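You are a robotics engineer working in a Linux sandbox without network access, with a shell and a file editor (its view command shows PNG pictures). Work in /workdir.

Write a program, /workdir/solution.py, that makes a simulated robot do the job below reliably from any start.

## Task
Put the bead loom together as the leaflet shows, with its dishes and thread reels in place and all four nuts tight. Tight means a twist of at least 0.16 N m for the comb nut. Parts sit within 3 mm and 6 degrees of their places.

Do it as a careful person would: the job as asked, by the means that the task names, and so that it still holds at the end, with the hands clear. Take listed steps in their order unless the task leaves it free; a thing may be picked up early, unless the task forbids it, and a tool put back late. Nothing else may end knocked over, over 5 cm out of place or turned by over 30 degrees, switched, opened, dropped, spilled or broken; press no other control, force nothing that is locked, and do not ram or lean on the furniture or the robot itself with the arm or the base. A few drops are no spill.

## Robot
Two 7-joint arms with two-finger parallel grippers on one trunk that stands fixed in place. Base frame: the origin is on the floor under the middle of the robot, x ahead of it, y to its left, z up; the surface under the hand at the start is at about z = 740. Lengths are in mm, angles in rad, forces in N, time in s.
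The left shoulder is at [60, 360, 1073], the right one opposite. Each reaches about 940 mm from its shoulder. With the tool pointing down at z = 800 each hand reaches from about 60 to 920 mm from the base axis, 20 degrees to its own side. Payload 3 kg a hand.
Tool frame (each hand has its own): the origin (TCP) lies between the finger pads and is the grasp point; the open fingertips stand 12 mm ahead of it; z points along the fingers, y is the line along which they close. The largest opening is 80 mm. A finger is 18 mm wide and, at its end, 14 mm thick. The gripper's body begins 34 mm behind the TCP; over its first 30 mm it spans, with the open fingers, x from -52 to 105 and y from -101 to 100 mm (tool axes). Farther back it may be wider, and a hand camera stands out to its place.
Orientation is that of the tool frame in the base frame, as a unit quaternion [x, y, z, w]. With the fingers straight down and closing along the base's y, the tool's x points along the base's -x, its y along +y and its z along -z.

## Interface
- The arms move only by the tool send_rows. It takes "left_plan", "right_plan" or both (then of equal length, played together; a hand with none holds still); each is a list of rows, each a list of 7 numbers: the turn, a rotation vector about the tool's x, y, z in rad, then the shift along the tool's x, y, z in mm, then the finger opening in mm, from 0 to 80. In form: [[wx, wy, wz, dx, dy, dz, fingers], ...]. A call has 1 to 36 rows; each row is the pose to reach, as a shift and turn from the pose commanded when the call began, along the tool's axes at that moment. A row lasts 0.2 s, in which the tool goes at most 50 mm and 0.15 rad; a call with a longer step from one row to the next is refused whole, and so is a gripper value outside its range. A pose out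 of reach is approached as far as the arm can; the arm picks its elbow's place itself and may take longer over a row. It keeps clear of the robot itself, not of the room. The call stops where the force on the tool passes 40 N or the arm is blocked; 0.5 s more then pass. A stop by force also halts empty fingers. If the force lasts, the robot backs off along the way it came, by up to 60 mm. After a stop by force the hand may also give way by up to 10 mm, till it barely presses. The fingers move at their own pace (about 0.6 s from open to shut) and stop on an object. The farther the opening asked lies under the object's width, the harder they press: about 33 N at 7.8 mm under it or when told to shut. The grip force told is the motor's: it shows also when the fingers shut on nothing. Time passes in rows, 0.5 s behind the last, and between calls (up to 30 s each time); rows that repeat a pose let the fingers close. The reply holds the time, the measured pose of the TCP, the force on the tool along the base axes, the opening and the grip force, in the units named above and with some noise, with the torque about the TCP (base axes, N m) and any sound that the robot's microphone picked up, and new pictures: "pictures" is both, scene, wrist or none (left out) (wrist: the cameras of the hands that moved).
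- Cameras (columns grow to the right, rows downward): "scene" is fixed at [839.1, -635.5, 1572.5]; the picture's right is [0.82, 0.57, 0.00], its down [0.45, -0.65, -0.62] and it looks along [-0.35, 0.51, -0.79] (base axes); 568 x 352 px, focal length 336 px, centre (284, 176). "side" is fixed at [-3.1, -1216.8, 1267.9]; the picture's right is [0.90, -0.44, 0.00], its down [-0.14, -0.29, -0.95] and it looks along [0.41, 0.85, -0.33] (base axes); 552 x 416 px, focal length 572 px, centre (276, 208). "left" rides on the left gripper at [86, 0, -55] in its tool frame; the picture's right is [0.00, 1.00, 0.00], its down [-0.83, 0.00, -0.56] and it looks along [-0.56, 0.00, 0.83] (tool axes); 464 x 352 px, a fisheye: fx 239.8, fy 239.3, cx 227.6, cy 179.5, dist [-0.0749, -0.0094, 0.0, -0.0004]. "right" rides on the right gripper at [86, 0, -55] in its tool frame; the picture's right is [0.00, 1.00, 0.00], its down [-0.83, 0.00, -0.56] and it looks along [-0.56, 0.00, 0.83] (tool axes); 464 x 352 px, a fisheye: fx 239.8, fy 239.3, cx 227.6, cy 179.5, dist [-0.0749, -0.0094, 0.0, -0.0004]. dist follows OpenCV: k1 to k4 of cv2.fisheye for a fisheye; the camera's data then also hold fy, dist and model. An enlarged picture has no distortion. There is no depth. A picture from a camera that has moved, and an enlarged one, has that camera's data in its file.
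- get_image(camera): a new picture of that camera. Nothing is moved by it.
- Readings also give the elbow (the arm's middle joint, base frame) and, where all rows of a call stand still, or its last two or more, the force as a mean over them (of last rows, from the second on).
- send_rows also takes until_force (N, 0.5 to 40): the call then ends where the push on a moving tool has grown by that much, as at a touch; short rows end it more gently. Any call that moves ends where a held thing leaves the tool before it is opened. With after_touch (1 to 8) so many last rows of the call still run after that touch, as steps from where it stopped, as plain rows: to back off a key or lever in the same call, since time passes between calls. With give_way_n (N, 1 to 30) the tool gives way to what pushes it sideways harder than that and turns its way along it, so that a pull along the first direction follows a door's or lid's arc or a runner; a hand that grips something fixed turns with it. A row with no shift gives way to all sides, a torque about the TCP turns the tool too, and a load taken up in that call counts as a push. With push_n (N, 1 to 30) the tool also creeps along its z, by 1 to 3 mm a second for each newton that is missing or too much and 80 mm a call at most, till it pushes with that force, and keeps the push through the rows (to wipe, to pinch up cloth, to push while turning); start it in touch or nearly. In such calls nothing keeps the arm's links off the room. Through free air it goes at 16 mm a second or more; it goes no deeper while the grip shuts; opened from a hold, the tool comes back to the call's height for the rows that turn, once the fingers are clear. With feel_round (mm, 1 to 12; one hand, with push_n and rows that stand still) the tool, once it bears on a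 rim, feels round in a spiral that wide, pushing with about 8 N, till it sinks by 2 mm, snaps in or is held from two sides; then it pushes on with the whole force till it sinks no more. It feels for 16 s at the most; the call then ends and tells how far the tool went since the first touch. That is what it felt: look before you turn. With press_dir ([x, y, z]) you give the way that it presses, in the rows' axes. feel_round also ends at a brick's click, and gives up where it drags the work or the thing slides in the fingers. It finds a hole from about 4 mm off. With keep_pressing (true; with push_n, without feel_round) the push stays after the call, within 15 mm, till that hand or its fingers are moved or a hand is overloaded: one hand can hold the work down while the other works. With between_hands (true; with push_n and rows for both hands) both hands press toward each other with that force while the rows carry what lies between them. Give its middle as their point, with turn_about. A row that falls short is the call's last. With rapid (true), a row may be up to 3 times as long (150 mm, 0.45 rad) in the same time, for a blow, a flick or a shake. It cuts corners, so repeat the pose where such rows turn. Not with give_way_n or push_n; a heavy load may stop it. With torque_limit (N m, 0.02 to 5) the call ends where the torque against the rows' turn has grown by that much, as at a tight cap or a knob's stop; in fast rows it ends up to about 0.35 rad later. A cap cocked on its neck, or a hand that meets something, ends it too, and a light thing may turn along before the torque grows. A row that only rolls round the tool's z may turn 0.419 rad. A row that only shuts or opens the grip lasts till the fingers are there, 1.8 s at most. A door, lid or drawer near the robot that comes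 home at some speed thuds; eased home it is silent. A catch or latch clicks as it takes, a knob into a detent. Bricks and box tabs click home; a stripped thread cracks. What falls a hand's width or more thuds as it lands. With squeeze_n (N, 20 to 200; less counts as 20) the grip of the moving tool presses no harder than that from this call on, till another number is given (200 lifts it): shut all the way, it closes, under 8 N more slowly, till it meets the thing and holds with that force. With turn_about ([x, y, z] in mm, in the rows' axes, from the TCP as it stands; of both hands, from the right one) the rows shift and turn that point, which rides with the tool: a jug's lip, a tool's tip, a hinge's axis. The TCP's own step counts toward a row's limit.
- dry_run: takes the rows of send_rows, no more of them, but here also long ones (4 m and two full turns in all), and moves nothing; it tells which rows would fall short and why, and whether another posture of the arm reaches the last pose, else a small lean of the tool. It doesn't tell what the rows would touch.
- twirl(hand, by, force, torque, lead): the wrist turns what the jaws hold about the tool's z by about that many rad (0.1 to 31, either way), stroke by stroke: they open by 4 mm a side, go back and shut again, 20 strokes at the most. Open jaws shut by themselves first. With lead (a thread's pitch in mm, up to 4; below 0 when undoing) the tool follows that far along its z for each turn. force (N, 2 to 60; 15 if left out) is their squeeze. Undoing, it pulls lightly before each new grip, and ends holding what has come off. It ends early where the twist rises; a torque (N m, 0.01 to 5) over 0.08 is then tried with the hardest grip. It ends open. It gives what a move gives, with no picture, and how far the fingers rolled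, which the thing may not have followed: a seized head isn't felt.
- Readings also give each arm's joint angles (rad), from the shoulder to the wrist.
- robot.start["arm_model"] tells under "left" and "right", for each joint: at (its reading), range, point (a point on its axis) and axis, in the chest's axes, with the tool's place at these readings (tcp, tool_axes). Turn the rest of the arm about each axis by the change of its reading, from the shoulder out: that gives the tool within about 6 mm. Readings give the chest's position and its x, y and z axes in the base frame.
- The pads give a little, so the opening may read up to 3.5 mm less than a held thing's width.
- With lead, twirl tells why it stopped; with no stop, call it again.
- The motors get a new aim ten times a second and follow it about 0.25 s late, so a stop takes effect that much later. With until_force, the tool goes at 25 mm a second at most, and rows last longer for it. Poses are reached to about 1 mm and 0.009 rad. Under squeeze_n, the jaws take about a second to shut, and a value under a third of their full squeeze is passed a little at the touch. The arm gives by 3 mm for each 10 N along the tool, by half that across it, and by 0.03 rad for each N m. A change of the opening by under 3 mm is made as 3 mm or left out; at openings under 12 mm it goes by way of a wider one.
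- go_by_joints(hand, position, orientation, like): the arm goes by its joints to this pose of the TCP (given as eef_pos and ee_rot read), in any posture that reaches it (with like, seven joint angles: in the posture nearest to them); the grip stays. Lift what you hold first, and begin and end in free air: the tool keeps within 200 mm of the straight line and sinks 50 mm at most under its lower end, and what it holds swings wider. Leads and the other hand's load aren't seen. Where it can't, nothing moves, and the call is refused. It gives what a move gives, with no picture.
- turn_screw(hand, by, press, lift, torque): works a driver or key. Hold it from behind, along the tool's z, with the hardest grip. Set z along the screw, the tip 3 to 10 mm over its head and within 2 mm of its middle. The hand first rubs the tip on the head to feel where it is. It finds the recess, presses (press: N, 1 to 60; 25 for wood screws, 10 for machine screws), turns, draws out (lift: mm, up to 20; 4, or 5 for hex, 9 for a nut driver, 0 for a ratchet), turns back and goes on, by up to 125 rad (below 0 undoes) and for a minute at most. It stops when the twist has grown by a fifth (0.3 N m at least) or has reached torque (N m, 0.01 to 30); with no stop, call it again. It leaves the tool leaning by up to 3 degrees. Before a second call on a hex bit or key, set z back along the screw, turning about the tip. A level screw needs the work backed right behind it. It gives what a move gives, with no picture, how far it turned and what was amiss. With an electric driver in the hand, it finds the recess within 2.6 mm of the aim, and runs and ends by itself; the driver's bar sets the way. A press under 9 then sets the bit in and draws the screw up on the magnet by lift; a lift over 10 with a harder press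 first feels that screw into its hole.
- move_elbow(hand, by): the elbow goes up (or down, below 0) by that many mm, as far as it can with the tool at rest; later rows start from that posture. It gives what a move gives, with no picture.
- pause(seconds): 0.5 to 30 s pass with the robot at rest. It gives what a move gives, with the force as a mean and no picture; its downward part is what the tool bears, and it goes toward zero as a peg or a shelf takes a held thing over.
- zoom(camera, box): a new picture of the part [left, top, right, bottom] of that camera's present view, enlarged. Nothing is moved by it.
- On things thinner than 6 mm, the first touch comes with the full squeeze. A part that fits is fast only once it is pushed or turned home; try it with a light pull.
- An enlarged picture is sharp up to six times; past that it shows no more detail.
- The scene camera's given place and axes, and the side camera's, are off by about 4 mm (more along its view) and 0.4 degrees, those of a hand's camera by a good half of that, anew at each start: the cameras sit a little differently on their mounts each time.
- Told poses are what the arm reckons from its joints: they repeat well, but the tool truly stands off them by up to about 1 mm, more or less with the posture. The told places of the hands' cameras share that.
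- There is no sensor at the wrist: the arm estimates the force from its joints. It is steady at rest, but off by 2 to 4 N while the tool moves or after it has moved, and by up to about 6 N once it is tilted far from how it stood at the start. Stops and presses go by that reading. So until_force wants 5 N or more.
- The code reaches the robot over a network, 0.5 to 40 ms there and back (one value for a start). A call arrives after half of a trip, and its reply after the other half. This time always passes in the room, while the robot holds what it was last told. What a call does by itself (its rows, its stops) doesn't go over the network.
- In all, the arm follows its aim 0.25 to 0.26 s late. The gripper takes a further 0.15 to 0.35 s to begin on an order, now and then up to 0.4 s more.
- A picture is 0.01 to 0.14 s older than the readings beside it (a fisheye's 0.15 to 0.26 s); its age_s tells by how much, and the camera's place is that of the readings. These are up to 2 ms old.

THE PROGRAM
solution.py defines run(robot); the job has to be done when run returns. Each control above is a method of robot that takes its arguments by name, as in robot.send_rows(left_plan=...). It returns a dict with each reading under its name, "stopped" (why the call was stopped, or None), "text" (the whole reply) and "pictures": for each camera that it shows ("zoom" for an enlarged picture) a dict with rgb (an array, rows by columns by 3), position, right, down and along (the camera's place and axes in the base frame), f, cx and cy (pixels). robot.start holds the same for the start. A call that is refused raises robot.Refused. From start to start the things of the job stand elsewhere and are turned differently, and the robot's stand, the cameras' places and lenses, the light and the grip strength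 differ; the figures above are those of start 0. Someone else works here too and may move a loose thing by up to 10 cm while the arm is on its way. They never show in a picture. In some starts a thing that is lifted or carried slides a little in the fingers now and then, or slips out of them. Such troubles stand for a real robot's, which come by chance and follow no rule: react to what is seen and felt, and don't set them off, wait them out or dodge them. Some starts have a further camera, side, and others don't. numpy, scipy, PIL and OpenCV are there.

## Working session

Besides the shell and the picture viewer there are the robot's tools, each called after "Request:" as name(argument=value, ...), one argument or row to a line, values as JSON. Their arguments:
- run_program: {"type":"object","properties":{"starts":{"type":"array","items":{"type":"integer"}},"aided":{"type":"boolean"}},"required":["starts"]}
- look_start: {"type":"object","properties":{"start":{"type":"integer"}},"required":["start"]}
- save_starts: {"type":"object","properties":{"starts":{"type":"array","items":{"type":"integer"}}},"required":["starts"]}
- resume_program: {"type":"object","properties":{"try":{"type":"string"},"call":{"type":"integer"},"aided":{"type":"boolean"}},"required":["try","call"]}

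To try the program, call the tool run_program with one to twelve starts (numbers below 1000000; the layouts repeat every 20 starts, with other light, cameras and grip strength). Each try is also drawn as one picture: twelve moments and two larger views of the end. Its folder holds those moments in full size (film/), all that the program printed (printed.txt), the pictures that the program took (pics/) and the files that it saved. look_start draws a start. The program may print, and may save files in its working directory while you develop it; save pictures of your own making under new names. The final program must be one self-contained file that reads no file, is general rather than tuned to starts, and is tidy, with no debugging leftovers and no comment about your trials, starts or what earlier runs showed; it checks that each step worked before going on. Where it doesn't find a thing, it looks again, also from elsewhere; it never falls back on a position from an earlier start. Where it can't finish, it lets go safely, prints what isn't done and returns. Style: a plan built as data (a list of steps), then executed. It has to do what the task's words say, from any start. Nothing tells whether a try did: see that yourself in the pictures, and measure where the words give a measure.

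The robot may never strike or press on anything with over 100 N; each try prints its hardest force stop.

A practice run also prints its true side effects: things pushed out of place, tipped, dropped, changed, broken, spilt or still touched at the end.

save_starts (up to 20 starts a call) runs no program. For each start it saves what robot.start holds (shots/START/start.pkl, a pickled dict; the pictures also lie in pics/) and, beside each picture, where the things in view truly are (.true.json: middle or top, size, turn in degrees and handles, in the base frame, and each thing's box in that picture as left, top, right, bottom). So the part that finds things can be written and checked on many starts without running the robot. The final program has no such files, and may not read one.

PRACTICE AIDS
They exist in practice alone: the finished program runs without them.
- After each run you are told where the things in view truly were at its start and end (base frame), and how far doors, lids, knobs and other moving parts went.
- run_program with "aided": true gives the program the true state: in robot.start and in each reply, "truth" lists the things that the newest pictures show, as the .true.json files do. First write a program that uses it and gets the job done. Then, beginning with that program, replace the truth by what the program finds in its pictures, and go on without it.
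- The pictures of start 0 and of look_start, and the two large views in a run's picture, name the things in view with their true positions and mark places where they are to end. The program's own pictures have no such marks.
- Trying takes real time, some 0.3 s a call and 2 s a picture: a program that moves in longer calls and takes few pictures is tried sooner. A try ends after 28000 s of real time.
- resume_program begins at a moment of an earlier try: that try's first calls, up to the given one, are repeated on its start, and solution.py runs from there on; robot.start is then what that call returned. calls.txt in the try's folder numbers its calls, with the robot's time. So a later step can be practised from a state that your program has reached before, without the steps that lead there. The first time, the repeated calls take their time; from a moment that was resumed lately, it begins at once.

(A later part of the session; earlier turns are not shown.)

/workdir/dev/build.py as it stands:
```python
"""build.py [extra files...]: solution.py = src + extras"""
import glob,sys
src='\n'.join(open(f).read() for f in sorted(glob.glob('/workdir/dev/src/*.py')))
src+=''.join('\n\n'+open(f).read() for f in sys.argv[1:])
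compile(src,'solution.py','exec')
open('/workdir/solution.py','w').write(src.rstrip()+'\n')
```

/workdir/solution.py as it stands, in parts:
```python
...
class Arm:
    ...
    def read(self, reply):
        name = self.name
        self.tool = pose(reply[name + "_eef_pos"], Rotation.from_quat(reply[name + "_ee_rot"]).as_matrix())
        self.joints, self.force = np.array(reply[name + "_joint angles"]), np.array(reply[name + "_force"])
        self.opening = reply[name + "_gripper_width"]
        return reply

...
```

```bash
cd /workdir/dev; cat src/75_handle* src/80_plan*; cat x_drop.py
```

```text
# ------------------------------------------------------------------ handling

PITCH = 0.8  # of the studs' thread
TIGHT, FIRM = 0.18, 0.26  # N m: the twist that a nut has to show, and the most that it is given after that


class Lost(Setback):
    """A part is not where it was thought to be."""

    def __init__(self, part):
        super().__init__(f"the {part.kind.name} has to be looked for")
        self.part = part


def lose(room, part):
    room.parts.remove(part)
    return Lost(part)


def refit(room, part, views):
    """Measure the part anew in views of the place where it should be."""
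    shape, others = part.kind.shape, room.things(part, part.frame[:3, 3])
    level = max(part.kind.rests @ part.frame[2, :3]) > np.cos(0.01)
    tilt = 0.002 if level else 0.03
    fit = refine(shape, part.frame, views, others, (2, 2, 1.5, tilt, tilt, 0.03))
    latest = refine(shape, fit.frame, views[-1:], others, (0.3, 0.3, 0.3, 0.002, 0.002, 0.002), (0.6,))
    if min(fit.share, latest.share + 0.1) < CLEAR_FIT:
        raise lose(room, part)
    part.frame = fit.frame


def take(room, grasp):
    """Look at the part once more, grip it and lift it."""
    arm, part = grasp.arm, grasp.part
    goal = part.frame @ grasp.twin @ grasp.grip
    opening = opening_at(room.relief(without=part), goal, grasp.width)
    points = apply(part.frame, part.kind.shape.corners * (1 + 7 / part.kind.shape.radius))
    views = [go_and_look(room, arm, points, arm.heading(goal)[1], 0.12, 130 + part.kind.shape.radius, opening)]
    if not travel(room, arm, shifted(goal, Z * HOVER), room.relief(), opening):
        room.failed.append((goal, np.inf))
        raise Setback(f"the {arm.name} hand does not get over the {part.kind.name}")
    refit(room, part, views + [arm.look(points)])
    goal = part.frame @ grasp.twin @ grasp.grip
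    arm.move(shifted(goal, Z * (HOVER - 5)))
    if not arm.feel(goal, 9, 5):
        arm.trim(goal)
        arm.set_grip(0)
    if abs(arm.opening - grasp.width + 1) > 3:
        room.failed.append((goal, 0.7))
        arm.set_grip(opening)
        raise lose(room, part)
    held = invert(arm.tool) @ part.frame @ grasp.twin
    held = pose(axes=swing(held[:3, :3] @ grasp.grip[:3, 1], Y)) @ held
    held[1, 3] -= apply(held, grasp.grip[:3, 3])[1]
    room.parts.remove(part)
    arm.load = Load(part.kind, held, grasp.width, part.frame @ grasp.twin)
    arm.move(shifted(arm.aim, Z * 24), 6)


def fit_between_pads(shape, frame, view):
    """The pose of a held part that was at `frame`: as it was, slid downwards, or slid and turned in any way."""
    closing = view.tool[:3, 1]
    down, ray = (unit(way - closing * (way @ closing)) for way in (-Z, frame[:3, 3] - view.eye))
    axes = np.c_[np.cross(closing, down), closing, down]

    def fitted(frames, sideways, downwards, spin):
        return best(refine(shape, start, [view], (), (sideways, 0.3, downwards, 0.004, spin, 0.004), (1.5, 1, 0.6), axes)
                    for start in frames)

    tries = [nudged(frame, np.r_[ray * depth, closing * spin]) for depth, spin in grid(np.arange(-9, 22, 3), span(0.7, 0.07))]
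    fits = [(fitted([frame], 0.4, 0.4, 0.006), 0),
            (fitted([shifted(frame, down * depth) for depth in np.arange(1, 24, 1.5)], 0.4, 1, 0.01), 0.3),
            (fitted(search(shape, [view], (), tries, np.outer(span(18, 0.5), np.cross(closing, ray)), 12), 2, 2, 0.07), 0.9)]
    return max(fits, key=lambda entry: entry[0].evidence - entry[1])[0]


def measure_load(arm):
    """See how the part lies in the fingers.  Returns whether that is clear."""
    load, shape = arm.load, arm.load.kind.shape
    if arm.slipped() and arm.holds():
        load.frame, load.width = invert(arm.tool) @ shifted(arm.tool @ load.frame, -18 * Z), arm.opening + 1
    points = apply(arm.tool @ load.frame, shape.corners * (1 + 8 / shape.radius))
    view = arm.look(np.vstack([points, points - 12 * Z]))
    if not arm.holds():
        raise Setback(f"the {load.kind.name} is no longer in the fingers")
    view.blockers = arm.hand()
    fit = fit_between_pads(shape, arm.tool @ load.frame, view)
    load.frame = invert(arm.tool) @ fit.frame
    return fit.share > 0.55


def fit_board(room, view, place):
    """The board's pose, from it and what is built on it round about a place: nearly as it was, or pushed aside."""
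    frame = on_table(room.board)
    others = [(shape, at) for shape, at in room.loose() if norm(at[:3, 3] - place) < 180]
    riders = [(part.kind.shape, invert(room.board) @ part.frame) for part in room.parts
              if part.seated and norm(part.frame[:3, 3] - place) < 130]
    kept = refine(BOARD, frame, [view], others, (2, 2, 0.5, 0.001, 0.001, 0.002), (2.5, 1.5, 1, 0.6), riders=riders)
    pushed = best(refine(BOARD, shifted(frame, by), [view], others, (4, 4, 0.5, 0.001, 0.001, 0.012), riders=riders)
                  for by in grid(span(4, 4), span(4, 4), [0]))
    return pushed if pushed.evidence > kept.evidence + 0.6 else kept


def measure_board(room, arm, seat):
    place = apply(room.board, seat[:3, 3])
    view = arm.look(np.vstack([around(place, 45), around(np.r_[place[:2], TABLE_Z + BOARD_TOP], 75)]))
    fit = fit_board(room, view, place)
    if fit.share < 0.5:
        room.move_board(sight_board(room, arm))
        raise Setback("the board had to be found anew")
    room.move_board(fit.frame)


def slide_in(arm, goal, entry):
    """Lower the load until the tool is at `goal`; after a jam, feel for the way in.

    Returns whether it is time to open the fingers: the load is home, or it has slipped from them.
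    """
    def done():
        return arm.slipped() or arm.tool[2, 3] - goal[2, 3] < min(3, entry / 2)

    mouth = shifted(goal, Z * (entry + 4))
    if arm.feel(mouth, 9, 5):
        return done()
    arm.trim(mouth)
    for force in (6, 10):
        arm.feel(shifted(arm.aim, Z * (goal[2, 3] - 3 - arm.aim[2, 3])), force)
        if done():
            return True
    if arm.load.jams:
        arm.send([arm.aim] * 3, push_n=8, feel_round=2, press_dir=[*map(float, -arm.aim[2, :3])])
        arm.aim = arm.tool
    return done()


def let_go(room, arm):
    """Open the fingers and draw the hand up.  Returns the part as it was left."""
    part = Part(arm.load.kind, arm.tool @ arm.load.frame)
    arm.set_grip(opening_at(room.relief(), arm.tool, arm.load.width))
    arm.load = None
    room.parts.append(part)
    arm.move(shifted(arm.aim, Z * HOVER), 10)
    return part


def bring(room, arm, goal_options, height):
    """Carry the load to `height` over its best goal, until it is seen to lie in the fingers as planned.

    Returns the tool's pose at the goal, or None if the load can't be put there as it is held.
    """
    if arm.slipped() and not measure_load(arm):
        return None
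    for _ in range(3):
        relief, planned = room.relief(), arm.load.frame
        choice = choose_goal(arm, relief, goal_options, invert(planned), arm.load.width)
        if not choice:
            return None
        if not travel(room, arm, shifted(choice[0], Z * height), relief):
            room.failed.append((choice[0], np.inf))
            continue
        if not measure_load(arm):
            return None
        goal = choice[0] @ planned @ invert(arm.load.frame)
        if norm(goal[:3, 3] - choice[0][:3, 3]) < 2.5 and alike(goal, choice[0]):
            return goal
    return None


def set_down(room, arm):
    """Put the load down on the mat, as near to upright as its hold allows, or else back where it came from."""
    load = arm.load
    for rest in load.kind.rests:
        choice = choose_goal(arm, room.relief(), partial(rest_options, room, load.kind, rest), invert(load.frame), load.width)
        if choice and travel(room, arm, shifted(choice[0], Z * 25), room.relief()):
            goal = choice[0]
            break
    else:
        goal = load.origin @ invert(load.frame)
        if not travel(room, arm, shifted(goal, Z * 25), room.relief()):
            raise Setback(f"there is no place for the {load.kind.name}")
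    room.failed.append((goal, 0.4))
    arm.feel(shifted(goal, -6 * Z), 6, 2)
    if not arm.holds():
        raise Setback(f"the {load.kind.name} is no longer in the fingers")
    return let_go(room, arm)


def at_seat(room, part, seat):
    """Whether the part lies in this seat, well within the limits of 3 mm and 6 degrees."""
    seats = room.board @ seat @ part.kind.twins
    turns = np.array([turn_vector(invert(frame) @ part.frame) for frame in seats])
    tilts = norm(turns[:, :2] if part.kind.round else turns, axis=1)[norm(turns, axis=1) < 0.5]
    return norm(seats[0, :3, 3] - part.frame[:3, 3]) < 2.7 and tilts.min(initial=1) < rad(4.5)


def confirm(room, arm, part, seat):
    """Check by sight that the part has stayed in its seat."""
    shape, others = part.kind.shape, room.things(part, part.frame[:3, 3])
    view = arm.look(apply(part.frame, shape.corners * (1 + 8 / shape.radius)))
    fit = refine(shape, room.board @ seat, [view], others, (1.5, 1.5, 1.5, 0.02, 0.02, 0.03))
    part.frame = right_way_round(part.kind, fit.frame, [view], others)
    if fit.share < CLEAR_FIT or not at_seat(room, part, seat):
        raise lose(room, part)


def twirl(arm, place, by, torque):
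    """Centre the hand on `place` and turn the nut there down its stud.  Returns whether the twist rose to `torque`."""
    goal = pose(place, turn(Z * arm.heading(arm.tool)[1]) @ DOWN)
    arm.move(goal)
    arm.trim(goal)
    reply = arm.read(arm.robot.twirl(hand=arm.name, by=by, force=20, torque=torque, lead=PITCH))
    arm.aim, arm.grip = arm.tool, arm.opening
    return "rose to the torque" in (reply["stopped"] or "")

# ----------------------------------------------------------------- the steps
# A step's action makes one attempt and returns whether the step is done.

def find_loom(room, step):
    """Find the tray with the board on it, measure both hand cameras against that and note what the racks hold."""
    def lay_out(frame):
        room.tray = room.board = frame
        room.parts = [Part(kind, frame @ place) for kind, place in RACKED]

    if room.tray is None:
        lay_out(place_tray(room))
    lay_out(sight_board(room, room.arms_for(room.tray[:3, 3])[0]))
    for arm in sorted(room.arms, key=lambda arm: arm.parked):
        lay_out(calibrate(room, arm))
    return True


def find_parts(room, step):
    """Note where the loose parts lie; one that does not show now is looked for again when its turn comes."""
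    look_for(room, missing(room))
    return True


def missing(room):
    """The kinds of part that the plan needs and that are neither known on the table nor in a hand."""
    known = [thing.kind for thing in room.parts + [arm.load for arm in room.arms if arm.load]]
    return list((Counter(step.kind for step in PLAN if step.action is fit_part) - Counter(known)).elements())


def pick_up(room, parts, seat=None):
    """Take one of the parts so that it can be seated or, failing that, set down in a better position.

    If the hand can get at none of them, a loose neighbour is put out of the way first.
    """
    def choose(candidates, goals):
        goals = goals + [partial(rest_options, room, candidates[0].kind, rest) for rest in candidates[0].kind.rests]
        return next(filter(None, (choose_grasp(room, candidates, goal_options) for goal_options in goals)), None)

    grasp = choose(parts, [] if seat is None else [partial(seat_options, room, parts[0].kind, seat)])
    if grasp:
        take(room, grasp)
        return grasp.arm
    room.failed.clear()
    grasp = next(filter(None, (choose([neighbour], []) for neighbour in crowding(room, parts[0]))), None)
    if grasp:
        take(room, grasp)
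        raise lose(room, set_down(room, grasp.arm))
    raise lose(room, parts[0])


def free_nuts(room, step):
    """Move any nut that the built-up loom would box in out onto the open mat."""
    def tightness(nut, things):
        relief, grips = Relief(room.bounds() + things), nut.kind.grips[0]
        return (options(room, relief, nut.frame @ SPINS, grips.frames, grips.width)[1].min(1) + grips.costs).min()

    for arm in room.arms:
        if arm.load:
            raise lose(room, set_down(room, arm))
    nuts = [part for part in room.parts if part.kind is step.kind]
    built = [(later.kind.shape, room.board @ later.seat) for later in PLAN if later.action is fit_part]
    for nut in nuts:
        others = [(NUT, other.frame) for other in nuts if other is not nut]
        if tightness(nut, room.fixtures() + built + others) > max(1.3, tightness(nut, room.things(without=nut)) + 0.3):
            raise lose(room, set_down(room, pick_up(room, [nut])))
    return True


def on_the_loom(room, part):
    """Whether the part lies on the board or leans over it, where it may block a seat."""
    x, y, z = apply(invert(room.board) @ part.frame, part.kind.shape.skin).T
    return ((np.abs(x) < BOARD_X[1]) & (np.abs(y) < BOARD_Y[1]) & (z > BOARD_TOP - 2)).any()


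def fit_part(room, step):
    """Get a part of the step's kind into the step's seat."""
    kind, arm = step.kind, next((arm for arm in room.arms if arm.load), None)
    if arm is None:
        loose = [part for part in room.parts if part.kind is kind and not part.seated]
        for part in loose:
            if at_seat(room, part, step.seat):
                part.frame, part.seated = room.board @ step.seat, True
                return True
        if not loose:
            look_for(room, missing(room))
            return False
        arm = pick_up(room, [part for part in loose if on_the_loom(room, part)] or loose, step.seat)
    board = room.board
    fitting = arm.load.kind is kind and arm.load.jams < 3
    goal = bring(room, arm, partial(seat_options, room, kind, step.seat), kind.entry + 22) if fitting else None
    if goal is None:
        raise lose(room, set_down(room, arm))
    measure_board(room, arm, step.seat)
    if not slide_in(arm, room.board @ invert(board) @ goal, kind.entry):
        arm.load.jams += 1
        raise Setback(f"the {kind.name} did not go in")
    part = let_go(room, arm)
    confirm(room, arm, part, step.seat)
    part.frame, part.seated = room.board @ step.seat, True
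    return True


def tighten(room, step):
    """Turn the nut that stands on the step's stud down until it is tight."""
    nut = next((part for part in room.parts if part.kind is step.kind
                and norm(part.frame[:3, 3] - apply(room.board, step.seat[:3, 3])) < NUT_RISE + 3), None)
    if nut is None:
        fit_part(room, replace(step, seat=shifted(step.seat, Z * NUT_RISE)))
        return False
    relief, grip, width = room.relief(without=nut), pose(15 * Z, DOWN), step.kind.grips[0].width
    choices = [(arm, choose_goal(arm, relief, partial(seat_options, room, step.kind, step.seat), grip, width))
               for arm in sorted(room.arms, key=lambda arm: arm.parked)]
    arm = next((arm for arm, choice in choices if choice
                and travel(room, arm, shifted(choice[0], Z * 35), room.relief(), width + PLAYS[0])), None)
    if arm is None:
        raise Setback("no hand gets to the nut")
    measure_board(room, arm, step.seat)
    place = apply(room.board @ step.seat, grip[:3, 3])
    if arm.feel(pose(place, arm.aim[:3, :3]), 9, 5):
        raise Setback("the fingers met something on their way to the nut")
    if not any(twirl(arm, place, 25, TIGHT) for _ in range(5)):
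        raise Setback("the nut does not get tight")
    twirl(arm, place - Z, 1, FIRM)
    arm.move(shifted(arm.aim, Z * HOVER), 10)
    confirm(room, arm, nut, step.seat)
    nut.frame, nut.seated = room.board @ step.seat, True
    return True


def clear_hands(room, step=None):
    for arm in room.arms:
        if arm.load:
            set_down(room, arm)
        if not arm.parked:
            park(room, arm)
    return True


# ------------------------------------------------------------------ the plan

@dataclass
class Step:
    title: str
    action: Callable
    kind: Kind = None
    seat: np.ndarray = None  # the part's pose in the board's frame
    attempts: int = 12


def cheek_at(x, y, z):
    """A cheek's pose with its slot towards the nearer end of the board."""
    return pose((x, y, z), np.diag([-np.sign(y), -np.sign(y), 1.0]))


ENDS = (("left", 1), ("right", -1))
CORNERS = [(f"{row} {end}", x, s) for end, s in ENDS for row, x in (("far", MORTISE_X), ("near", -MORTISE_X))]
CROSSWISE = turn(Y * np.pi / 2)
STUDS_Y, COMB_Z = MORTISE_Y - STUD_Y, BOARD_TOP + CHEEK_TOP + 6
NUT_Z, NUT_RISE = COMB_Z + 13, 5  # a nut when it is tight, and how much higher its thread takes

RACKED = [*[(LOOM_CHEEK, cheek_at(*slot)) for slot in RACK_SLOTS],
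          *[(WARP_ROLLER, pose((CRADLE_X, ROLLER_Y * s, 32), CROSSWISE)) for s in SIDES],
          *[(WARP_COMB, pose((CRADLE_X, COMB_Y * s, 25))) for s in SIDES]]

PLAN = [
    Step("find the board", find_loom, attempts=3),
    Step("find the loose parts", find_parts, attempts=3),
    *[Step(f"{end} dish", fit_part, BEAD_DISH, pose((RECESS_X, PIN_Y * s, RECESS_FLOOR + 11))) for end, s in ENDS],
    Step("yellow reel on the left pin", fit_part, YELLOW_REEL, pose((PIN_X, PIN_Y, BOARD_TOP + 16.2))),
    Step("green reel on the right pin", fit_part, GREEN_REEL, pose((PIN_X, -PIN_Y, BOARD_TOP + 16.2))),
    Step("nuts out of the loom's way", free_nuts, COMB_NUT),
    *[Step(f"{corner} cheek", fit_part, LOOM_CHEEK, cheek_at(x, MORTISE_Y * s, BOARD_TOP)) for corner, x, s in CORNERS],
    *[Step(f"{end} roller", fit_part, WARP_ROLLER, pose((0, (MORTISE_Y - SLOT_Y) * s, BOARD_TOP + SLOT_FLOOR + 4), CROSSWISE))
      for end, s in ENDS],
    *[Step(f"{end} comb", fit_part, WARP_COMB, pose((0, STUDS_Y * s, COMB_Z))) for end, s in ENDS],
    *[step for corner, x, s in CORNERS for step in (
        Step(f"{corner} nut on its stud", fit_part, COMB_NUT, pose((x, STUDS_Y * s, NUT_Z + NUT_RISE))),
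        Step(f"{corner} nut tight", tighten, COMB_NUT, pose((x, STUDS_Y * s, NUT_Z)), attempts=6))],
    Step("hands clear", clear_hands, attempts=3),
]


def recover(room, setback):
    """After a setback: notice a part that has left the fingers, and find a lost part again."""
    for arm in room.arms:
        if arm.load:
            arm.wait(1.5)
            if not arm.holds():
                setback, arm.load = Lost(Part(arm.load.kind, arm.tool @ arm.load.frame)), None
    if isinstance(setback, Lost):
        look_for(room, [setback.part.kind], setback.part)


def carry_out(room, step):
    setback = None
    for _ in range(step.attempts):
        try:
            if setback:
                setback, pending = None, setback
                recover(room, pending)
            if step.action(room, step):
                return True
        except (Setback, room.robot.Refused) as trouble:
            print(f"{step.title}: {trouble}")
            setback = trouble
    return False


def run(robot):
    room = Room(robot)
    for number, step in enumerate(PLAN):
        if not carry_out(room, step):
            if room.tray is not None:
                carry_out(room, PLAN[-1])
            print("Not done: " + "; ".join(rest.title for rest in PLAN[number:]))
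            return
    print("The loom is put together.")
# development only: let parts fall on their first carry
_rng=np.random.default_rng(); _dropped=set()
_send=Arm.send
def _send2(self,frames,grips=None,**o):
    step=_S.get('step')
    if self.load and step.action is fit_part and step.title not in _dropped and not o and len(frames)>3:
        lift=len(frames)<7
        if not lift or _rng.random()<0.2:
            _dropped.add(step.title)
            if _rng.random()<(0.6 if self.load.kind in(LOOM_CHEEK,WARP_ROLLER,WARP_COMB) else 0.15):
                k=1+int(len(frames)*(_rng.random() if lift else 0.8*_rng.random()**1.5))
                _send(self,frames[:k]); self.grip=min(80.,self.load.width+14); _send(self,[self.aim]); self.grip=0.; _send(self,[self.aim])
                print('  DROP',self.load.kind.name,'at',apply(invert(_S['room'].tray),(self.tool@self.load.frame)[:3,3])); return 'left the tool'
    return _send(self,frames,grips,**o)
Arm.send=_send2
@_wrap('carry_out')
def _(old,room,step):
    _S['step']=step; return old(room,step)
_old_run2=run
def run(robot):
    PLAN[:]=[s for s in PLAN if s.action is not tighten]
    _old_run2(robot)
```

```bash
cd /workdir; cp -r dev/src dev/src_020; python dev/build.py dev/x_log.py dev/x_drop.py; python -c "import ast;ast.parse(open('solution.py').read())"; cat dev/x_log.py; cat dev/tr.sh; sleep 45; cat /tmp/t_plan.txt
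```

```text
import pickle, time, traceback, builtins
_G=globals(); _D=dict(views=[],events=[]); _S=dict(clock=0,truth=[],log=None,t0=time.time(),calls=0)
np.set_printoptions(precision=2,suppress=True,linewidth=200)
def print(*a):
    _S['log'].write(f"{_S['clock']:7.1f} #{_S['calls']} v{len(_D['views'])-1} "+' '.join(map(str,a))+'\n'); _S['log'].flush()
class _Robot:
    def __init__(s,r): s.r=r; s.start=r.start; s.Refused=r.Refused
    def __getattr__(s,n):
        def f(**k):
            _S['calls']+=1; rep=getattr(s.r,n)(**k)
            _S['clock']=rep.get('clock',_S['clock']); _S['last']=rep
            if rep.get('truth'): _S['truth']=rep['truth']
            if n=='dry_run' and 'fall short' in rep['text']: print('    dry:',rep['text'][:200].replace('\n',' '))
            if n not in('dry_run','zoom','get_image'):
                extra={x:rep[x] for x in rep if not x.startswith(('left','right','chest','stop')) and x not in('text','pictures','truth','clock') and not(x.startswith('hardest') and _S.get(x)==rep[x])}
                _S.update({x:v for x,v in extra.items() if x.startswith('hardest')})
                if n=='move_elbow': print('    elbow',k['hand'],rep[k['hand']+'_elbow'])
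                extra={x:v for x,v in extra.items() if x not in('went by joints',)}
                if (rep.get('stopped') and 'as much as was asked' not in rep['stopped']) or extra: print('   ',n,{x:k[x] for x in k if not x.endswith('plan')},(rep.get('stopped') or '')[:200],extra)
            return rep
        return f
def _name(shape): return next(n for n in('DISH','REEL','NUT','ROLLER','COMB','CHEEK','BOARD','LEAFLET','TRAY') if _G[n] is shape)
def _event(tag,n,*pieces): _D['events'].append((tag,list(range(len(_D['views'])-n,len(_D['views']))),[(_name(s),f) for s,f in pieces]))
def _err(kind,frame):
    T=[t for t in _S['truth'] if t['name'].split()[-1]==kind.name.split()[-1]]
    if not T: return ''
    c=apply(frame,{'CHEEK':(0,-2.5,36),'COMB':(0,0,2.75)}.get(_name(kind.shape),(0,0,0)))
    t=min(T,key=lambda t:norm(c-t['centre'])); return f"TRUE-err {c-t['centre']} tilt {t['tilt']}"
def _diff(a,b,axes=np.eye(3)): return f"{(b[:3,3]-a[:3,3])@axes} {np.degrees(turn_vector(b[:3,:3]@a[:3,:3].T))@axes}"
def _wrap(name):
    def deco(f):
        old=_G[name]; _G[name]=lambda *a,**k: f(old,*a,**k)
    return deco
_look=Arm.look
def _look2(self,points):
    v=_look(self,points)
    _D['views'].append(dict(png=cv2.imencode('.jpg',v.rgb,[1,96])[1],camera=v.camera,tool=v.tool,opening=v.opening,f=v.focal,cx=v.centre[0]+.5,cy=v.centre[1]+.5,arm=self.name)); return v
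Arm.look=_look2
_fits=[]
@_wrap('refine')
def _(old,*a,**k):
    f=old(*a,**k); _fits.append(f); del _fits[:-30]; return f
@_wrap('calibrate')
def _(old,room,arm):
    f=old(room,arm); print('calibrated',arm.name,_diff(CAMERA,arm.mount),f[:3,3]); _event('cal',5,(BOARD,f)); return f
@_wrap('find_leaflet')
def _(old,room,views):
    f=old(room,views); print('leaflet',None if f is None else _diff(room.tray,f)); return f
@_wrap('identify')
def _(old,kinds,views,others,spot,floors,guess):
    _D['views'][-1]['ident']=dict(kinds=[k.name for k in kinds],others=[(_name(s),f) for s,f in others],spot=spot,floors=floors,guess=guess and (guess.kind.name,guess.frame),truth=_S['truth'],n=len(views))
    p,f=old(kinds,views,others,spot,floors,guess); k=p and p.kind; print('  identify',spot,k and k.name,f'{f.share:.2f}',f.frame[:3,3],f'tilt {np.degrees(angle(f.frame[:3,2],Z)):.0f}',_err(k,f.frame) if k else '')
    _event(f'id {f.share:.2f}',len(views),*([(k.shape,f.frame)] if k else [])); return p,f
@_wrap('take')
def _(old,room,g):
    t=g.part.frame@g.twin@g.grip; print('  take',g.part.kind.name,g.arm.name,f'cost {g.cost:.2f} lean {np.degrees(np.arccos(-t[2,2])):.0f} yaw {np.degrees(g.arm.heading(t)[1]):.0f}',g.part.frame[:3,3])
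    old(room,g); print('  held',g.arm.opening,g.arm.load.frame[:3,3])
@_wrap('refit')
def _(old,room,part,views):
    a=part.frame
    try: old(room,part,views)
    finally: f=_fits[-2]; print('  refit',_diff(a,f.frame),f'{f.share:.2f} {_fits[-1].share:.2f}',_err(part.kind,f.frame)); _event('refit',len(views),(part.kind.shape,f.frame))
@_wrap('fit_between_pads')
def _(old,*a):
    f=_S['fit']=old(*a); return f
@_wrap('fit_board')
def _(old,room,view,place):
    f=_S['fit']=old(room,view,place); _D['views'][-1].update(board=room.board,place=place,parts=[(p.kind.name,p.frame,p.seated) for p in room.parts],tray=room.tray,load=[(a.load.kind.name,a.load.frame) for a in room.arms if a.load]); return f
@_wrap('measure_load')
def _(old,arm):
    a=arm.load.frame; r=old(arm); k=arm.load.kind
    print('  inhand',_diff(a,arm.load.frame),f"{_S['fit'].share:.2f}",_err(k,arm.tool@arm.load.frame)); _event('hand',1,(k.shape,arm.tool@arm.load.frame)); _D['views'][-1]['before']=arm.tool@a; _D['views'][-1]['truth']=_S['truth']; return r
@_wrap('measure_board')
def _(old,room,arm,seat):
    a=room.board
    try: old(room,arm,seat)
    finally:
        p=pose(seat[:3,3]); print('  tray',_diff(a@p,room.board@p),f'z {room.board[2,3]:.1f} share {_S["fit"].share:.2f}'); _event('tray',1,(BOARD,room.board),*[(q.kind.shape,q.frame) for q in room.parts if q.seated])
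@_wrap('slide_in')
def _(old,arm,goal,entry):
    c=_S['calls']; r=old(arm,goal,entry); print('  slide',r,arm.tool[:3,3]-goal[:3,3],'F',arm.force,'calls',_S['calls']-c); return r
@_wrap('confirm')
def _(old,room,arm,part,seat):
    try: old(room,arm,part,seat)
    finally: print('  confirm',_diff(room.board@seat,part.frame),f'{_fits[-1].share:.2f}',_err(part.kind,room.board@seat)); _event('confirm',1,(part.kind.shape,part.frame))
@_wrap('set_down')
def _(old,room,arm):
    p=old(room,arm); print('  set down',p.frame[:3,3],f'tilt {np.degrees(angle(p.frame[:3,2],Z)):.0f}'); return p
_trouble=[]
@_wrap('carry_out')
def _(old,room,step):
    print('==',step.title,f"real {time.time()-_S['t0']:.0f} cpu {time.process_time():.0f}"); _S['room']=room; return old(room,step)
@_wrap('recover')
def _(old,room,setback):
    _trouble.append(f"{_S['clock']:.0f}:{str(setback)[:40]}"); return old(room,setback)
@_wrap('run')
def _(old,robot):
    _S['log']=open('log.txt','w')
    try: old(_Robot(robot))
    except Exception: print(traceback.format_exc())
    pickle.dump(_D,open('out.pkl','wb'))
    builtins.print(len(_trouble),'setbacks;',open('log.txt').read().strip().split('\n')[-1][:110])
#!/bin/sh
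# setbacks and oddities of runs: tr.sh 014
for d in /workdir/runs/$1*; do echo "## $d $(grep '== hands' $d/log.txt | sed 's/.*real/real/')"; grep -v -E ' v-?[0-9]+ (== |  (take|held|refit|inhand|tray|slide True|confirm|identify|set down|  elbow)|calibrated|leaflet)' $d/log.txt | cut -c1-${2:-170} | awk '{k=$0; sub(/^ *[0-9.]+ #[0-9]+ v[0-9]+/,"",k); if(k!=p) print; else n++; p=k} END{if(n) print "(+" n " repeats)"}'; done
0 20s di:l0.6(18,8) di:r0.7(7,8) re:r0.8(0,0) re:l1.5(15,15) ch:l0.3(0,0) ch:l0.5(0,0) ch:r0.3(0,0) ch:r0.5(0,0) ro:l1.3(0,0) ro:r1.3(8,8) co:l0.5(0,0) co:r0.5(0,0) nu:l0.5(0,0) nu:r0.8(0,0) nu:r0.7(0,0) nu:r2.1(22,37)
1 22s di:l0.6(15,8) di:l1.0(0,0) re:l0.7(8,8) re:r1.2(8,8) ch:l0.4(0,0) ch:l0.5(0,0) ch:r0.5(0,0) ch:r0.5(0,0) ro:l1.3(0,0) ro:r1.3(15,15) co:l0.5(0,0) co:r0.6(0,0) nu:l0.8(0,0) nu:l0.7(0,0) nu:r0.8(8,8) nu:l1.4(8,8)
2 24s di:r0.5(0,0) di:l0.6(0,0) re:l1.0(8,8) re:r0.5(0,0) ch:l0.3(0,0) ch:l0.5(0,0) ch:r0.3(0,0) ch:r0.5(0,0) ro:l1.4(8,8) ro:r1.4(8,8) co:r0.6(0,0) co:r0.6(8,8) nu:l0.7(0,0) nu:r0.5(0,0) nu:r0.5(0,0) nu:r0.6(0,0)
```

Request:
run_program(
  starts=[7,4,12,3,9,18],
  aided=true,
)

```text
start 7: the program ran to its end; ended at 1310 s after 974 calls; force stops 0; side effects: none; picture: runs/020_start7/film.png
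truly, at the start (base frame, mm): loom cheek middle [580.0, 153.0, 808.0], turned -90.0 degrees; loom cheek middle [580.0, 253.0, 808.0], turned -90.0 degrees; loom cheek middle [580.0, -282.0, 808.0], turned 90.0 degrees; loom cheek middle [580.0, -382.0, 808.0], turned 90.0 degrees; warp roller middle [425.0, 190.0, 772.0], turned 90.0 degrees; warp comb middle [425.0, 130.0, 768.0], turned -90.0 degrees; bead dish middle [320.0, 65.0, 751.0], turned -146.0 degrees; thread reel middle [309.0, -45.0, 756.0], turned -134.0 degrees; warp roller middle [425.0, -320.0, 772.0], turned 90.0 degrees; warp comb middle [425.0, -260.0, 768.0], turned -90.0 degrees; bead dish middle [323.0, -134.0, 757.0], turned -63.0 degrees; thread reel middle [526.0, 145.0, 768.0], turned -12.0 degrees; comb nut middle [455.0, 51.0, 759.0], turned -32.0 degrees; comb nut middle [651.0, 186.0, 747.0], turned 21.0 degrees; comb nut middle [648.0, -360.0, 747.0], turned 114.0 degrees; comb nut middle [313.0, -430.0, 747.0], turned -5.0 degrees
truly, at the end (base frame, mm): loom cheek middle [587.0, 63.0, 812.0], turned -90.0 degrees; loom cheek middle [504.0, -192.0, 812.0], turned 90.0 degrees; loom cheek middle [503.0, 63.0, 812.0], turned -90.0 degrees; loom cheek middle [587.0, -192.0, 812.0], turned 89.0 degrees; warp roller middle [545.0, 78.0, 812.0], turned 90.0 degrees; warp comb middle [545.0, 47.0, 851.0], turned 90.0 degrees; bead dish middle [523.0, -31.0, 780.0], turned 94.0 degrees; thread reel middle [583.0, -31.0, 792.0], turned 6.0 degrees; warp roller middle [546.0, -206.0, 812.0], turned 90.0 degrees; warp comb middle [545.0, -176.0, 851.0], turned -90.0 degrees; bead dish middle [524.0, -99.0, 780.0], turned 58.0 degrees; thread reel middle [584.0, -99.0, 792.0], turned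 48.0 degrees; comb nut middle [503.0, 48.0, 866.0], turned 28.0 degrees; comb nut middle [587.0, 47.0, 866.0], turned -54.0 degrees; comb nut middle [587.0, -177.0, 866.0], turned -114.0 degrees; comb nut middle [504.0, -176.0, 866.0], turned 14.0 degrees
12 setbacks;  1310.1 #974 v160 The loom is put together.

start 4: the program ran to its end; ended at 1535 s after 1091 calls; force stops 0; side effects: none; picture: runs/020_start4/film.png
truly, at the start (base frame, mm): loom cheek middle [530.0, 153.0, 808.0], turned -90.0 degrees; loom cheek middle [530.0, 253.0, 808.0], turned -90.0 degrees; loom cheek middle [530.0, -282.0, 808.0], turned 90.0 degrees; loom cheek middle [530.0, -382.0, 808.0], turned 90.0 degrees; warp roller middle [375.0, 190.0, 772.0], turned 90.0 degrees; warp comb middle [375.0, 130.0, 768.0], turned -90.0 degrees; bead dish middle [305.0, -99.0, 763.0], turned 98.0 degrees; thread reel middle [498.0, -461.0, 756.0], turned -65.0 degrees; warp roller middle [375.0, -320.0, 772.0], turned 90.0 degrees; warp comb middle [375.0, -260.0, 768.0], turned -90.0 degrees; bead dish middle [477.0, -294.0, 763.0], turned -155.0 degrees; thread reel middle [272.0, 259.0, 756.0], turned -132.0 degrees; comb nut middle [285.0, 95.0, 750.0], turned -28.0 degrees; comb nut middle [519.0, 341.0, 747.0], turned -43.0 degrees; comb nut middle [565.0, -421.0, 759.0], turned -141.0 degrees; comb nut middle [588.0, -348.0, 751.0], turned -97.0 degrees
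truly, at the end (base frame, mm): loom cheek middle [537.0, 62.0, 812.0], turned -90.0 degrees; loom cheek middle [453.0, -192.0, 812.0], turned 90.0 degrees; loom cheek middle [453.0, 62.0, 812.0], turned -90.0 degrees; loom cheek middle [537.0, -192.0, 812.0], turned 90.0 degrees; warp roller middle [495.0, -207.0, 812.0], turned 91.0 degrees; warp comb middle [495.0, 47.0, 851.0], turned -90.0 degrees; bead dish middle [473.0, -31.0, 780.0], turned 143.0 degrees; thread reel middle [533.0, -31.0, 792.0], turned -141.0 degrees; warp roller middle [495.0, 77.0, 812.0], turned 90.0 degrees; warp comb middle [495.0, -176.0, 851.0], turned 90.0 degrees; bead dish middle [473.0, -99.0, 780.0], turned 86.0 degrees; thread reel middle [533.0, -98.0, 792.0], turned 92.0 degrees; comb nut middle [537.0, -177.0, 866.0], turned -122.0 degrees; comb nut middle [537.0, 47.0, 866.0], turned 4.0 degrees; comb nut middle [453.0, 47.0, 866.0], turned -73.0 degrees; comb nut middle [453.0, -177.0, 866.0], turned -155.0 degrees
16 setbacks;  1535.2 #1091 v171 The loom is put together.

start 12: the program ran to its end; ended at 1679 s after 1157 calls; force stops 0; side effects: none; picture: runs/020_start12/film.png
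truly, at the start (base frame, mm): loom cheek middle [680.0, 252.0, 808.0], turned -90.0 degrees; loom cheek middle [680.0, 352.0, 808.0], turned -90.0 degrees; loom cheek middle [680.0, -182.0, 808.0], turned 90.0 degrees; loom cheek middle [680.0, -282.0, 808.0], turned 90.0 degrees; warp roller middle [525.0, 290.0, 772.0], turned 90.0 degrees; warp comb middle [525.0, 230.0, 768.0], turned -90.0 degrees; bead dish middle [483.0, -24.0, 763.0], turned 105.0 degrees; thread reel middle [429.0, 112.0, 756.0], turned -60.0 degrees; warp roller middle [525.0, -220.0, 772.0], turned 90.0 degrees; warp comb middle [525.0, -160.0, 768.0], turned -90.0 degrees; bead dish middle [545.0, 158.0, 763.0], turned 93.0 degrees; thread reel middle [645.0, 432.0, 753.0], turned 179.0 degrees; comb nut middle [737.0, 205.0, 747.0], turned 53.0 degrees; comb nut middle [425.0, 374.0, 747.0], turned -21.0 degrees; comb nut middle [460.0, -89.0, 759.0], turned 32.0 degrees; comb nut middle [721.0, -217.0, 759.0], turned -120.0 degrees
truly, at the end (base frame, mm): loom cheek middle [687.0, 163.0, 812.0], turned -90.0 degrees; loom cheek middle [603.0, 162.0, 812.0], turned -90.0 degrees; loom cheek middle [603.0, -93.0, 812.0], turned 90.0 degrees; loom cheek middle [687.0, -92.0, 812.0], turned 90.0 degrees; warp roller middle [646.0, 177.0, 812.0], turned 90.0 degrees; warp comb middle [646.0, 147.0, 851.0], turned -89.0 degrees; bead dish middle [624.0, 1.0, 780.0], turned 134.0 degrees; thread reel middle [684.0, 69.0, 792.0], turned -14.0 degrees; warp roller middle [645.0, -107.0, 812.0], turned 91.0 degrees; warp comb middle [646.0, -77.0, 851.0], turned 91.0 degrees; bead dish middle [624.0, 69.0, 780.0], turned 47.0 degrees; thread reel middle [683.0, 0.0, 792.0], turned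 122.0 degrees; comb nut middle [687.0, 147.0, 866.0], turned 9.0 degrees; comb nut middle [604.0, -77.0, 866.0], turned -171.0 degrees; comb nut middle [603.0, 147.0, 866.0], turned 9.0 degrees; comb nut middle [687.0, -77.0, 866.0], turned 15.0 degrees
14 setbacks;  1679.2 #1157 v197 The loom is put together.

start 3: the program ran to its end; ended at 1096 s after 874 calls; force stops 0; side effects: none; picture: runs/020_start3/film.png
truly, at the start (base frame, mm): loom cheek middle [580.0, 203.0, 808.0], turned -90.0 degrees; loom cheek middle [580.0, 303.0, 808.0], turned -90.0 degrees; loom cheek middle [580.0, -232.0, 808.0], turned 90.0 degrees; loom cheek middle [580.0, -332.0, 808.0], turned 90.0 degrees; warp roller middle [425.0, 240.0, 772.0], turned 90.0 degrees; warp comb middle [425.0, 180.0, 768.0], turned -90.0 degrees; bead dish middle [358.0, -26.0, 763.0], turned 171.0 degrees; thread reel middle [307.0, -263.0, 753.0], turned -90.0 degrees; warp roller middle [425.0, -270.0, 772.0], turned 90.0 degrees; warp comb middle [425.0, -210.0, 768.0], turned -90.0 degrees; bead dish middle [322.0, -144.0, 757.0], turned 47.0 degrees; thread reel middle [418.0, -136.0, 768.0], turned 82.0 degrees; comb nut middle [671.0, 234.0, 747.0], turned -112.0 degrees; comb nut middle [586.0, 368.0, 751.0], turned -177.0 degrees; comb nut middle [660.0, -358.0, 747.0], turned 74.0 degrees; comb nut middle [315.0, -375.0, 747.0], turned -58.0 degrees
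truly, at the end (base frame, mm): loom cheek middle [587.0, 113.0, 812.0], turned -90.0 degrees; loom cheek middle [503.0, 113.0, 812.0], turned -90.0 degrees; loom cheek middle [587.0, -142.0, 812.0], turned 90.0 degrees; loom cheek middle [503.0, -142.0, 812.0], turned 90.0 degrees; warp roller middle [545.0, 127.0, 812.0], turned 90.0 degrees; warp comb middle [545.0, 97.0, 851.0], turned -90.0 degrees; bead dish middle [523.0, 19.0, 780.0], turned -159.0 degrees; thread reel middle [582.0, 19.0, 792.0], turned -113.0 degrees; warp roller middle [546.0, -156.0, 812.0], turned 90.0 degrees; warp comb middle [545.0, -126.0, 851.0], turned -90.0 degrees; bead dish middle [523.0, -49.0, 780.0], turned 174.0 degrees; thread reel middle [584.0, -49.0, 792.0], turned 155.0 degrees; comb nut middle [587.0, 97.0, 866.0], turned -143.0 degrees; comb nut middle [503.0, -127.0, 866.0], turned 75.0 degrees; comb nut middle [503.0, 97.0, 866.0], turned -151.0 degrees; comb nut middle [587.0, -127.0, 866.0], turned 16.0 degrees
8 setbacks;  1095.9 #874 v141 The loom is put together.

start 9: the program ran to its end; ended at 1347 s after 1017 calls; force stops 0; side effects: none; picture: runs/020_start9/film.png
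truly, at the start (base frame, mm): loom cheek middle [630.0, 153.0, 808.0], turned -90.0 degrees; loom cheek middle [630.0, 253.0, 808.0], turned -90.0 degrees; loom cheek middle [630.0, -282.0, 808.0], turned 90.0 degrees; loom cheek middle [630.0, -382.0, 808.0], turned 90.0 degrees; warp roller middle [475.0, 190.0, 772.0], turned 90.0 degrees; warp comb middle [475.0, 130.0, 768.0], turned -90.0 degrees; bead dish middle [383.0, -214.0, 759.0], turned -12.0 degrees; thread reel middle [401.0, -449.0, 756.0], turned -54.0 degrees; warp roller middle [475.0, -320.0, 772.0], turned 90.0 degrees; warp comb middle [475.0, -260.0, 768.0], turned -90.0 degrees; bead dish middle [470.0, -405.0, 763.0], turned 42.0 degrees; thread reel middle [408.0, -57.0, 768.0], turned -17.0 degrees; comb nut middle [492.0, 315.0, 750.0], turned 9.0 degrees; comb nut middle [385.0, 126.0, 750.0], turned 61.0 degrees; comb nut middle [578.0, -334.0, 759.0], turned -112.0 degrees; comb nut middle [370.0, -114.0, 747.0], turned -61.0 degrees
truly, at the end (base frame, mm): loom cheek middle [637.0, 62.0, 812.0], turned -90.0 degrees; loom cheek middle [553.0, 63.0, 812.0], turned -90.0 degrees; loom cheek middle [553.0, -193.0, 812.0], turned 91.0 degrees; loom cheek middle [637.0, -192.0, 812.0], turned 90.0 degrees; warp roller middle [595.0, 77.0, 812.0], turned -90.0 degrees; warp comb middle [595.0, 47.0, 851.0], turned -91.0 degrees; bead dish middle [574.0, -31.0, 780.0], turned -14.0 degrees; thread reel middle [634.0, -31.0, 792.0], turned -54.0 degrees; warp roller middle [595.0, -207.0, 812.0], turned 91.0 degrees; warp comb middle [595.0, -177.0, 851.0], turned -90.0 degrees; bead dish middle [574.0, -99.0, 780.0], turned 56.0 degrees; thread reel middle [633.0, -99.0, 792.0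], turned -77.0 degrees; comb nut middle [553.0, -177.0, 866.0], turned -60.0 degrees; comb nut middle [637.0, -177.0, 866.0], turned -82.0 degrees; comb nut middle [553.0, 47.0, 866.0], turned -97.0 degrees; comb nut middle [637.0, 47.0, 866.0], turned 20.0 degrees
11 setbacks;  1347.0 #1017 v174 The loom is put together.

start 18: the program ran to its end; ended at 1128 s after 823 calls; force stops 0; side effects: none; picture: runs/020_start18/film.png
truly, at the start (base frame, mm): loom cheek middle [530.0, 153.0, 808.0], turned -90.0 degrees; loom cheek middle [530.0, 253.0, 808.0], turned -90.0 degrees; loom cheek middle [530.0, -282.0, 808.0], turned 90.0 degrees; loom cheek middle [530.0, -382.0, 808.0], turned 90.0 degrees; warp roller middle [375.0, 190.0, 772.0], turned 90.0 degrees; warp comb middle [375.0, 130.0, 768.0], turned -90.0 degrees; bead dish middle [363.0, -138.0, 763.0], turned -173.0 degrees; thread reel middle [488.0, -297.0, 768.0], turned 114.0 degrees; warp roller middle [375.0, -320.0, 772.0], turned 90.0 degrees; warp comb middle [375.0, -260.0, 768.0], turned -90.0 degrees; bead dish middle [382.0, 49.0, 763.0], turned 55.0 degrees; thread reel middle [329.0, 339.0, 753.0], turned -170.0 degrees; comb nut middle [514.0, 333.0, 747.0], turned 139.0 degrees; comb nut middle [470.0, 260.0, 759.0], turned -50.0 degrees; comb nut middle [488.0, -359.0, 759.0], turned 60.0 degrees; comb nut middle [281.0, -225.0, 747.0], turned 60.0 degrees
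truly, at the end (base frame, mm): loom cheek middle [537.0, 63.0, 812.0], turned -90.0 degrees; loom cheek middle [453.0, 62.0, 812.0], turned -90.0 degrees; loom cheek middle [537.0, -192.0, 812.0], turned 90.0 degrees; loom cheek middle [453.0, -192.0, 812.0], turned 91.0 degrees; warp roller middle [495.0, 77.0, 812.0], turned 91.0 degrees; warp comb middle [495.0, 47.0, 851.0], turned 91.0 degrees; bead dish middle [474.0, -99.0, 780.0], turned 171.0 degrees; thread reel middle [534.0, -30.0, 792.0], turned -37.0 degrees; warp roller middle [495.0, -206.0, 812.0], turned 90.0 degrees; warp comb middle [495.0, -176.0, 851.0], turned -90.0 degrees; bead dish middle [474.0, -30.0, 780.0], turned -20.0 degrees; thread reel middle [534.0, -99.0, 792.0], turned -104.0 degrees; comb nut middle [453.0, 47.0, 866.0], turned 139.0 degrees; comb nut middle [537.0, 47.0, 866.0], turned -50.0 degrees; comb nut middle [537.0, -177.0, 866.0], turned 120.0 degrees; comb nut middle [453.0, -177.0, 866.0], turned 135.0 degrees
6 setbacks;  1128.0 #823 v136 The loom is put together.
```

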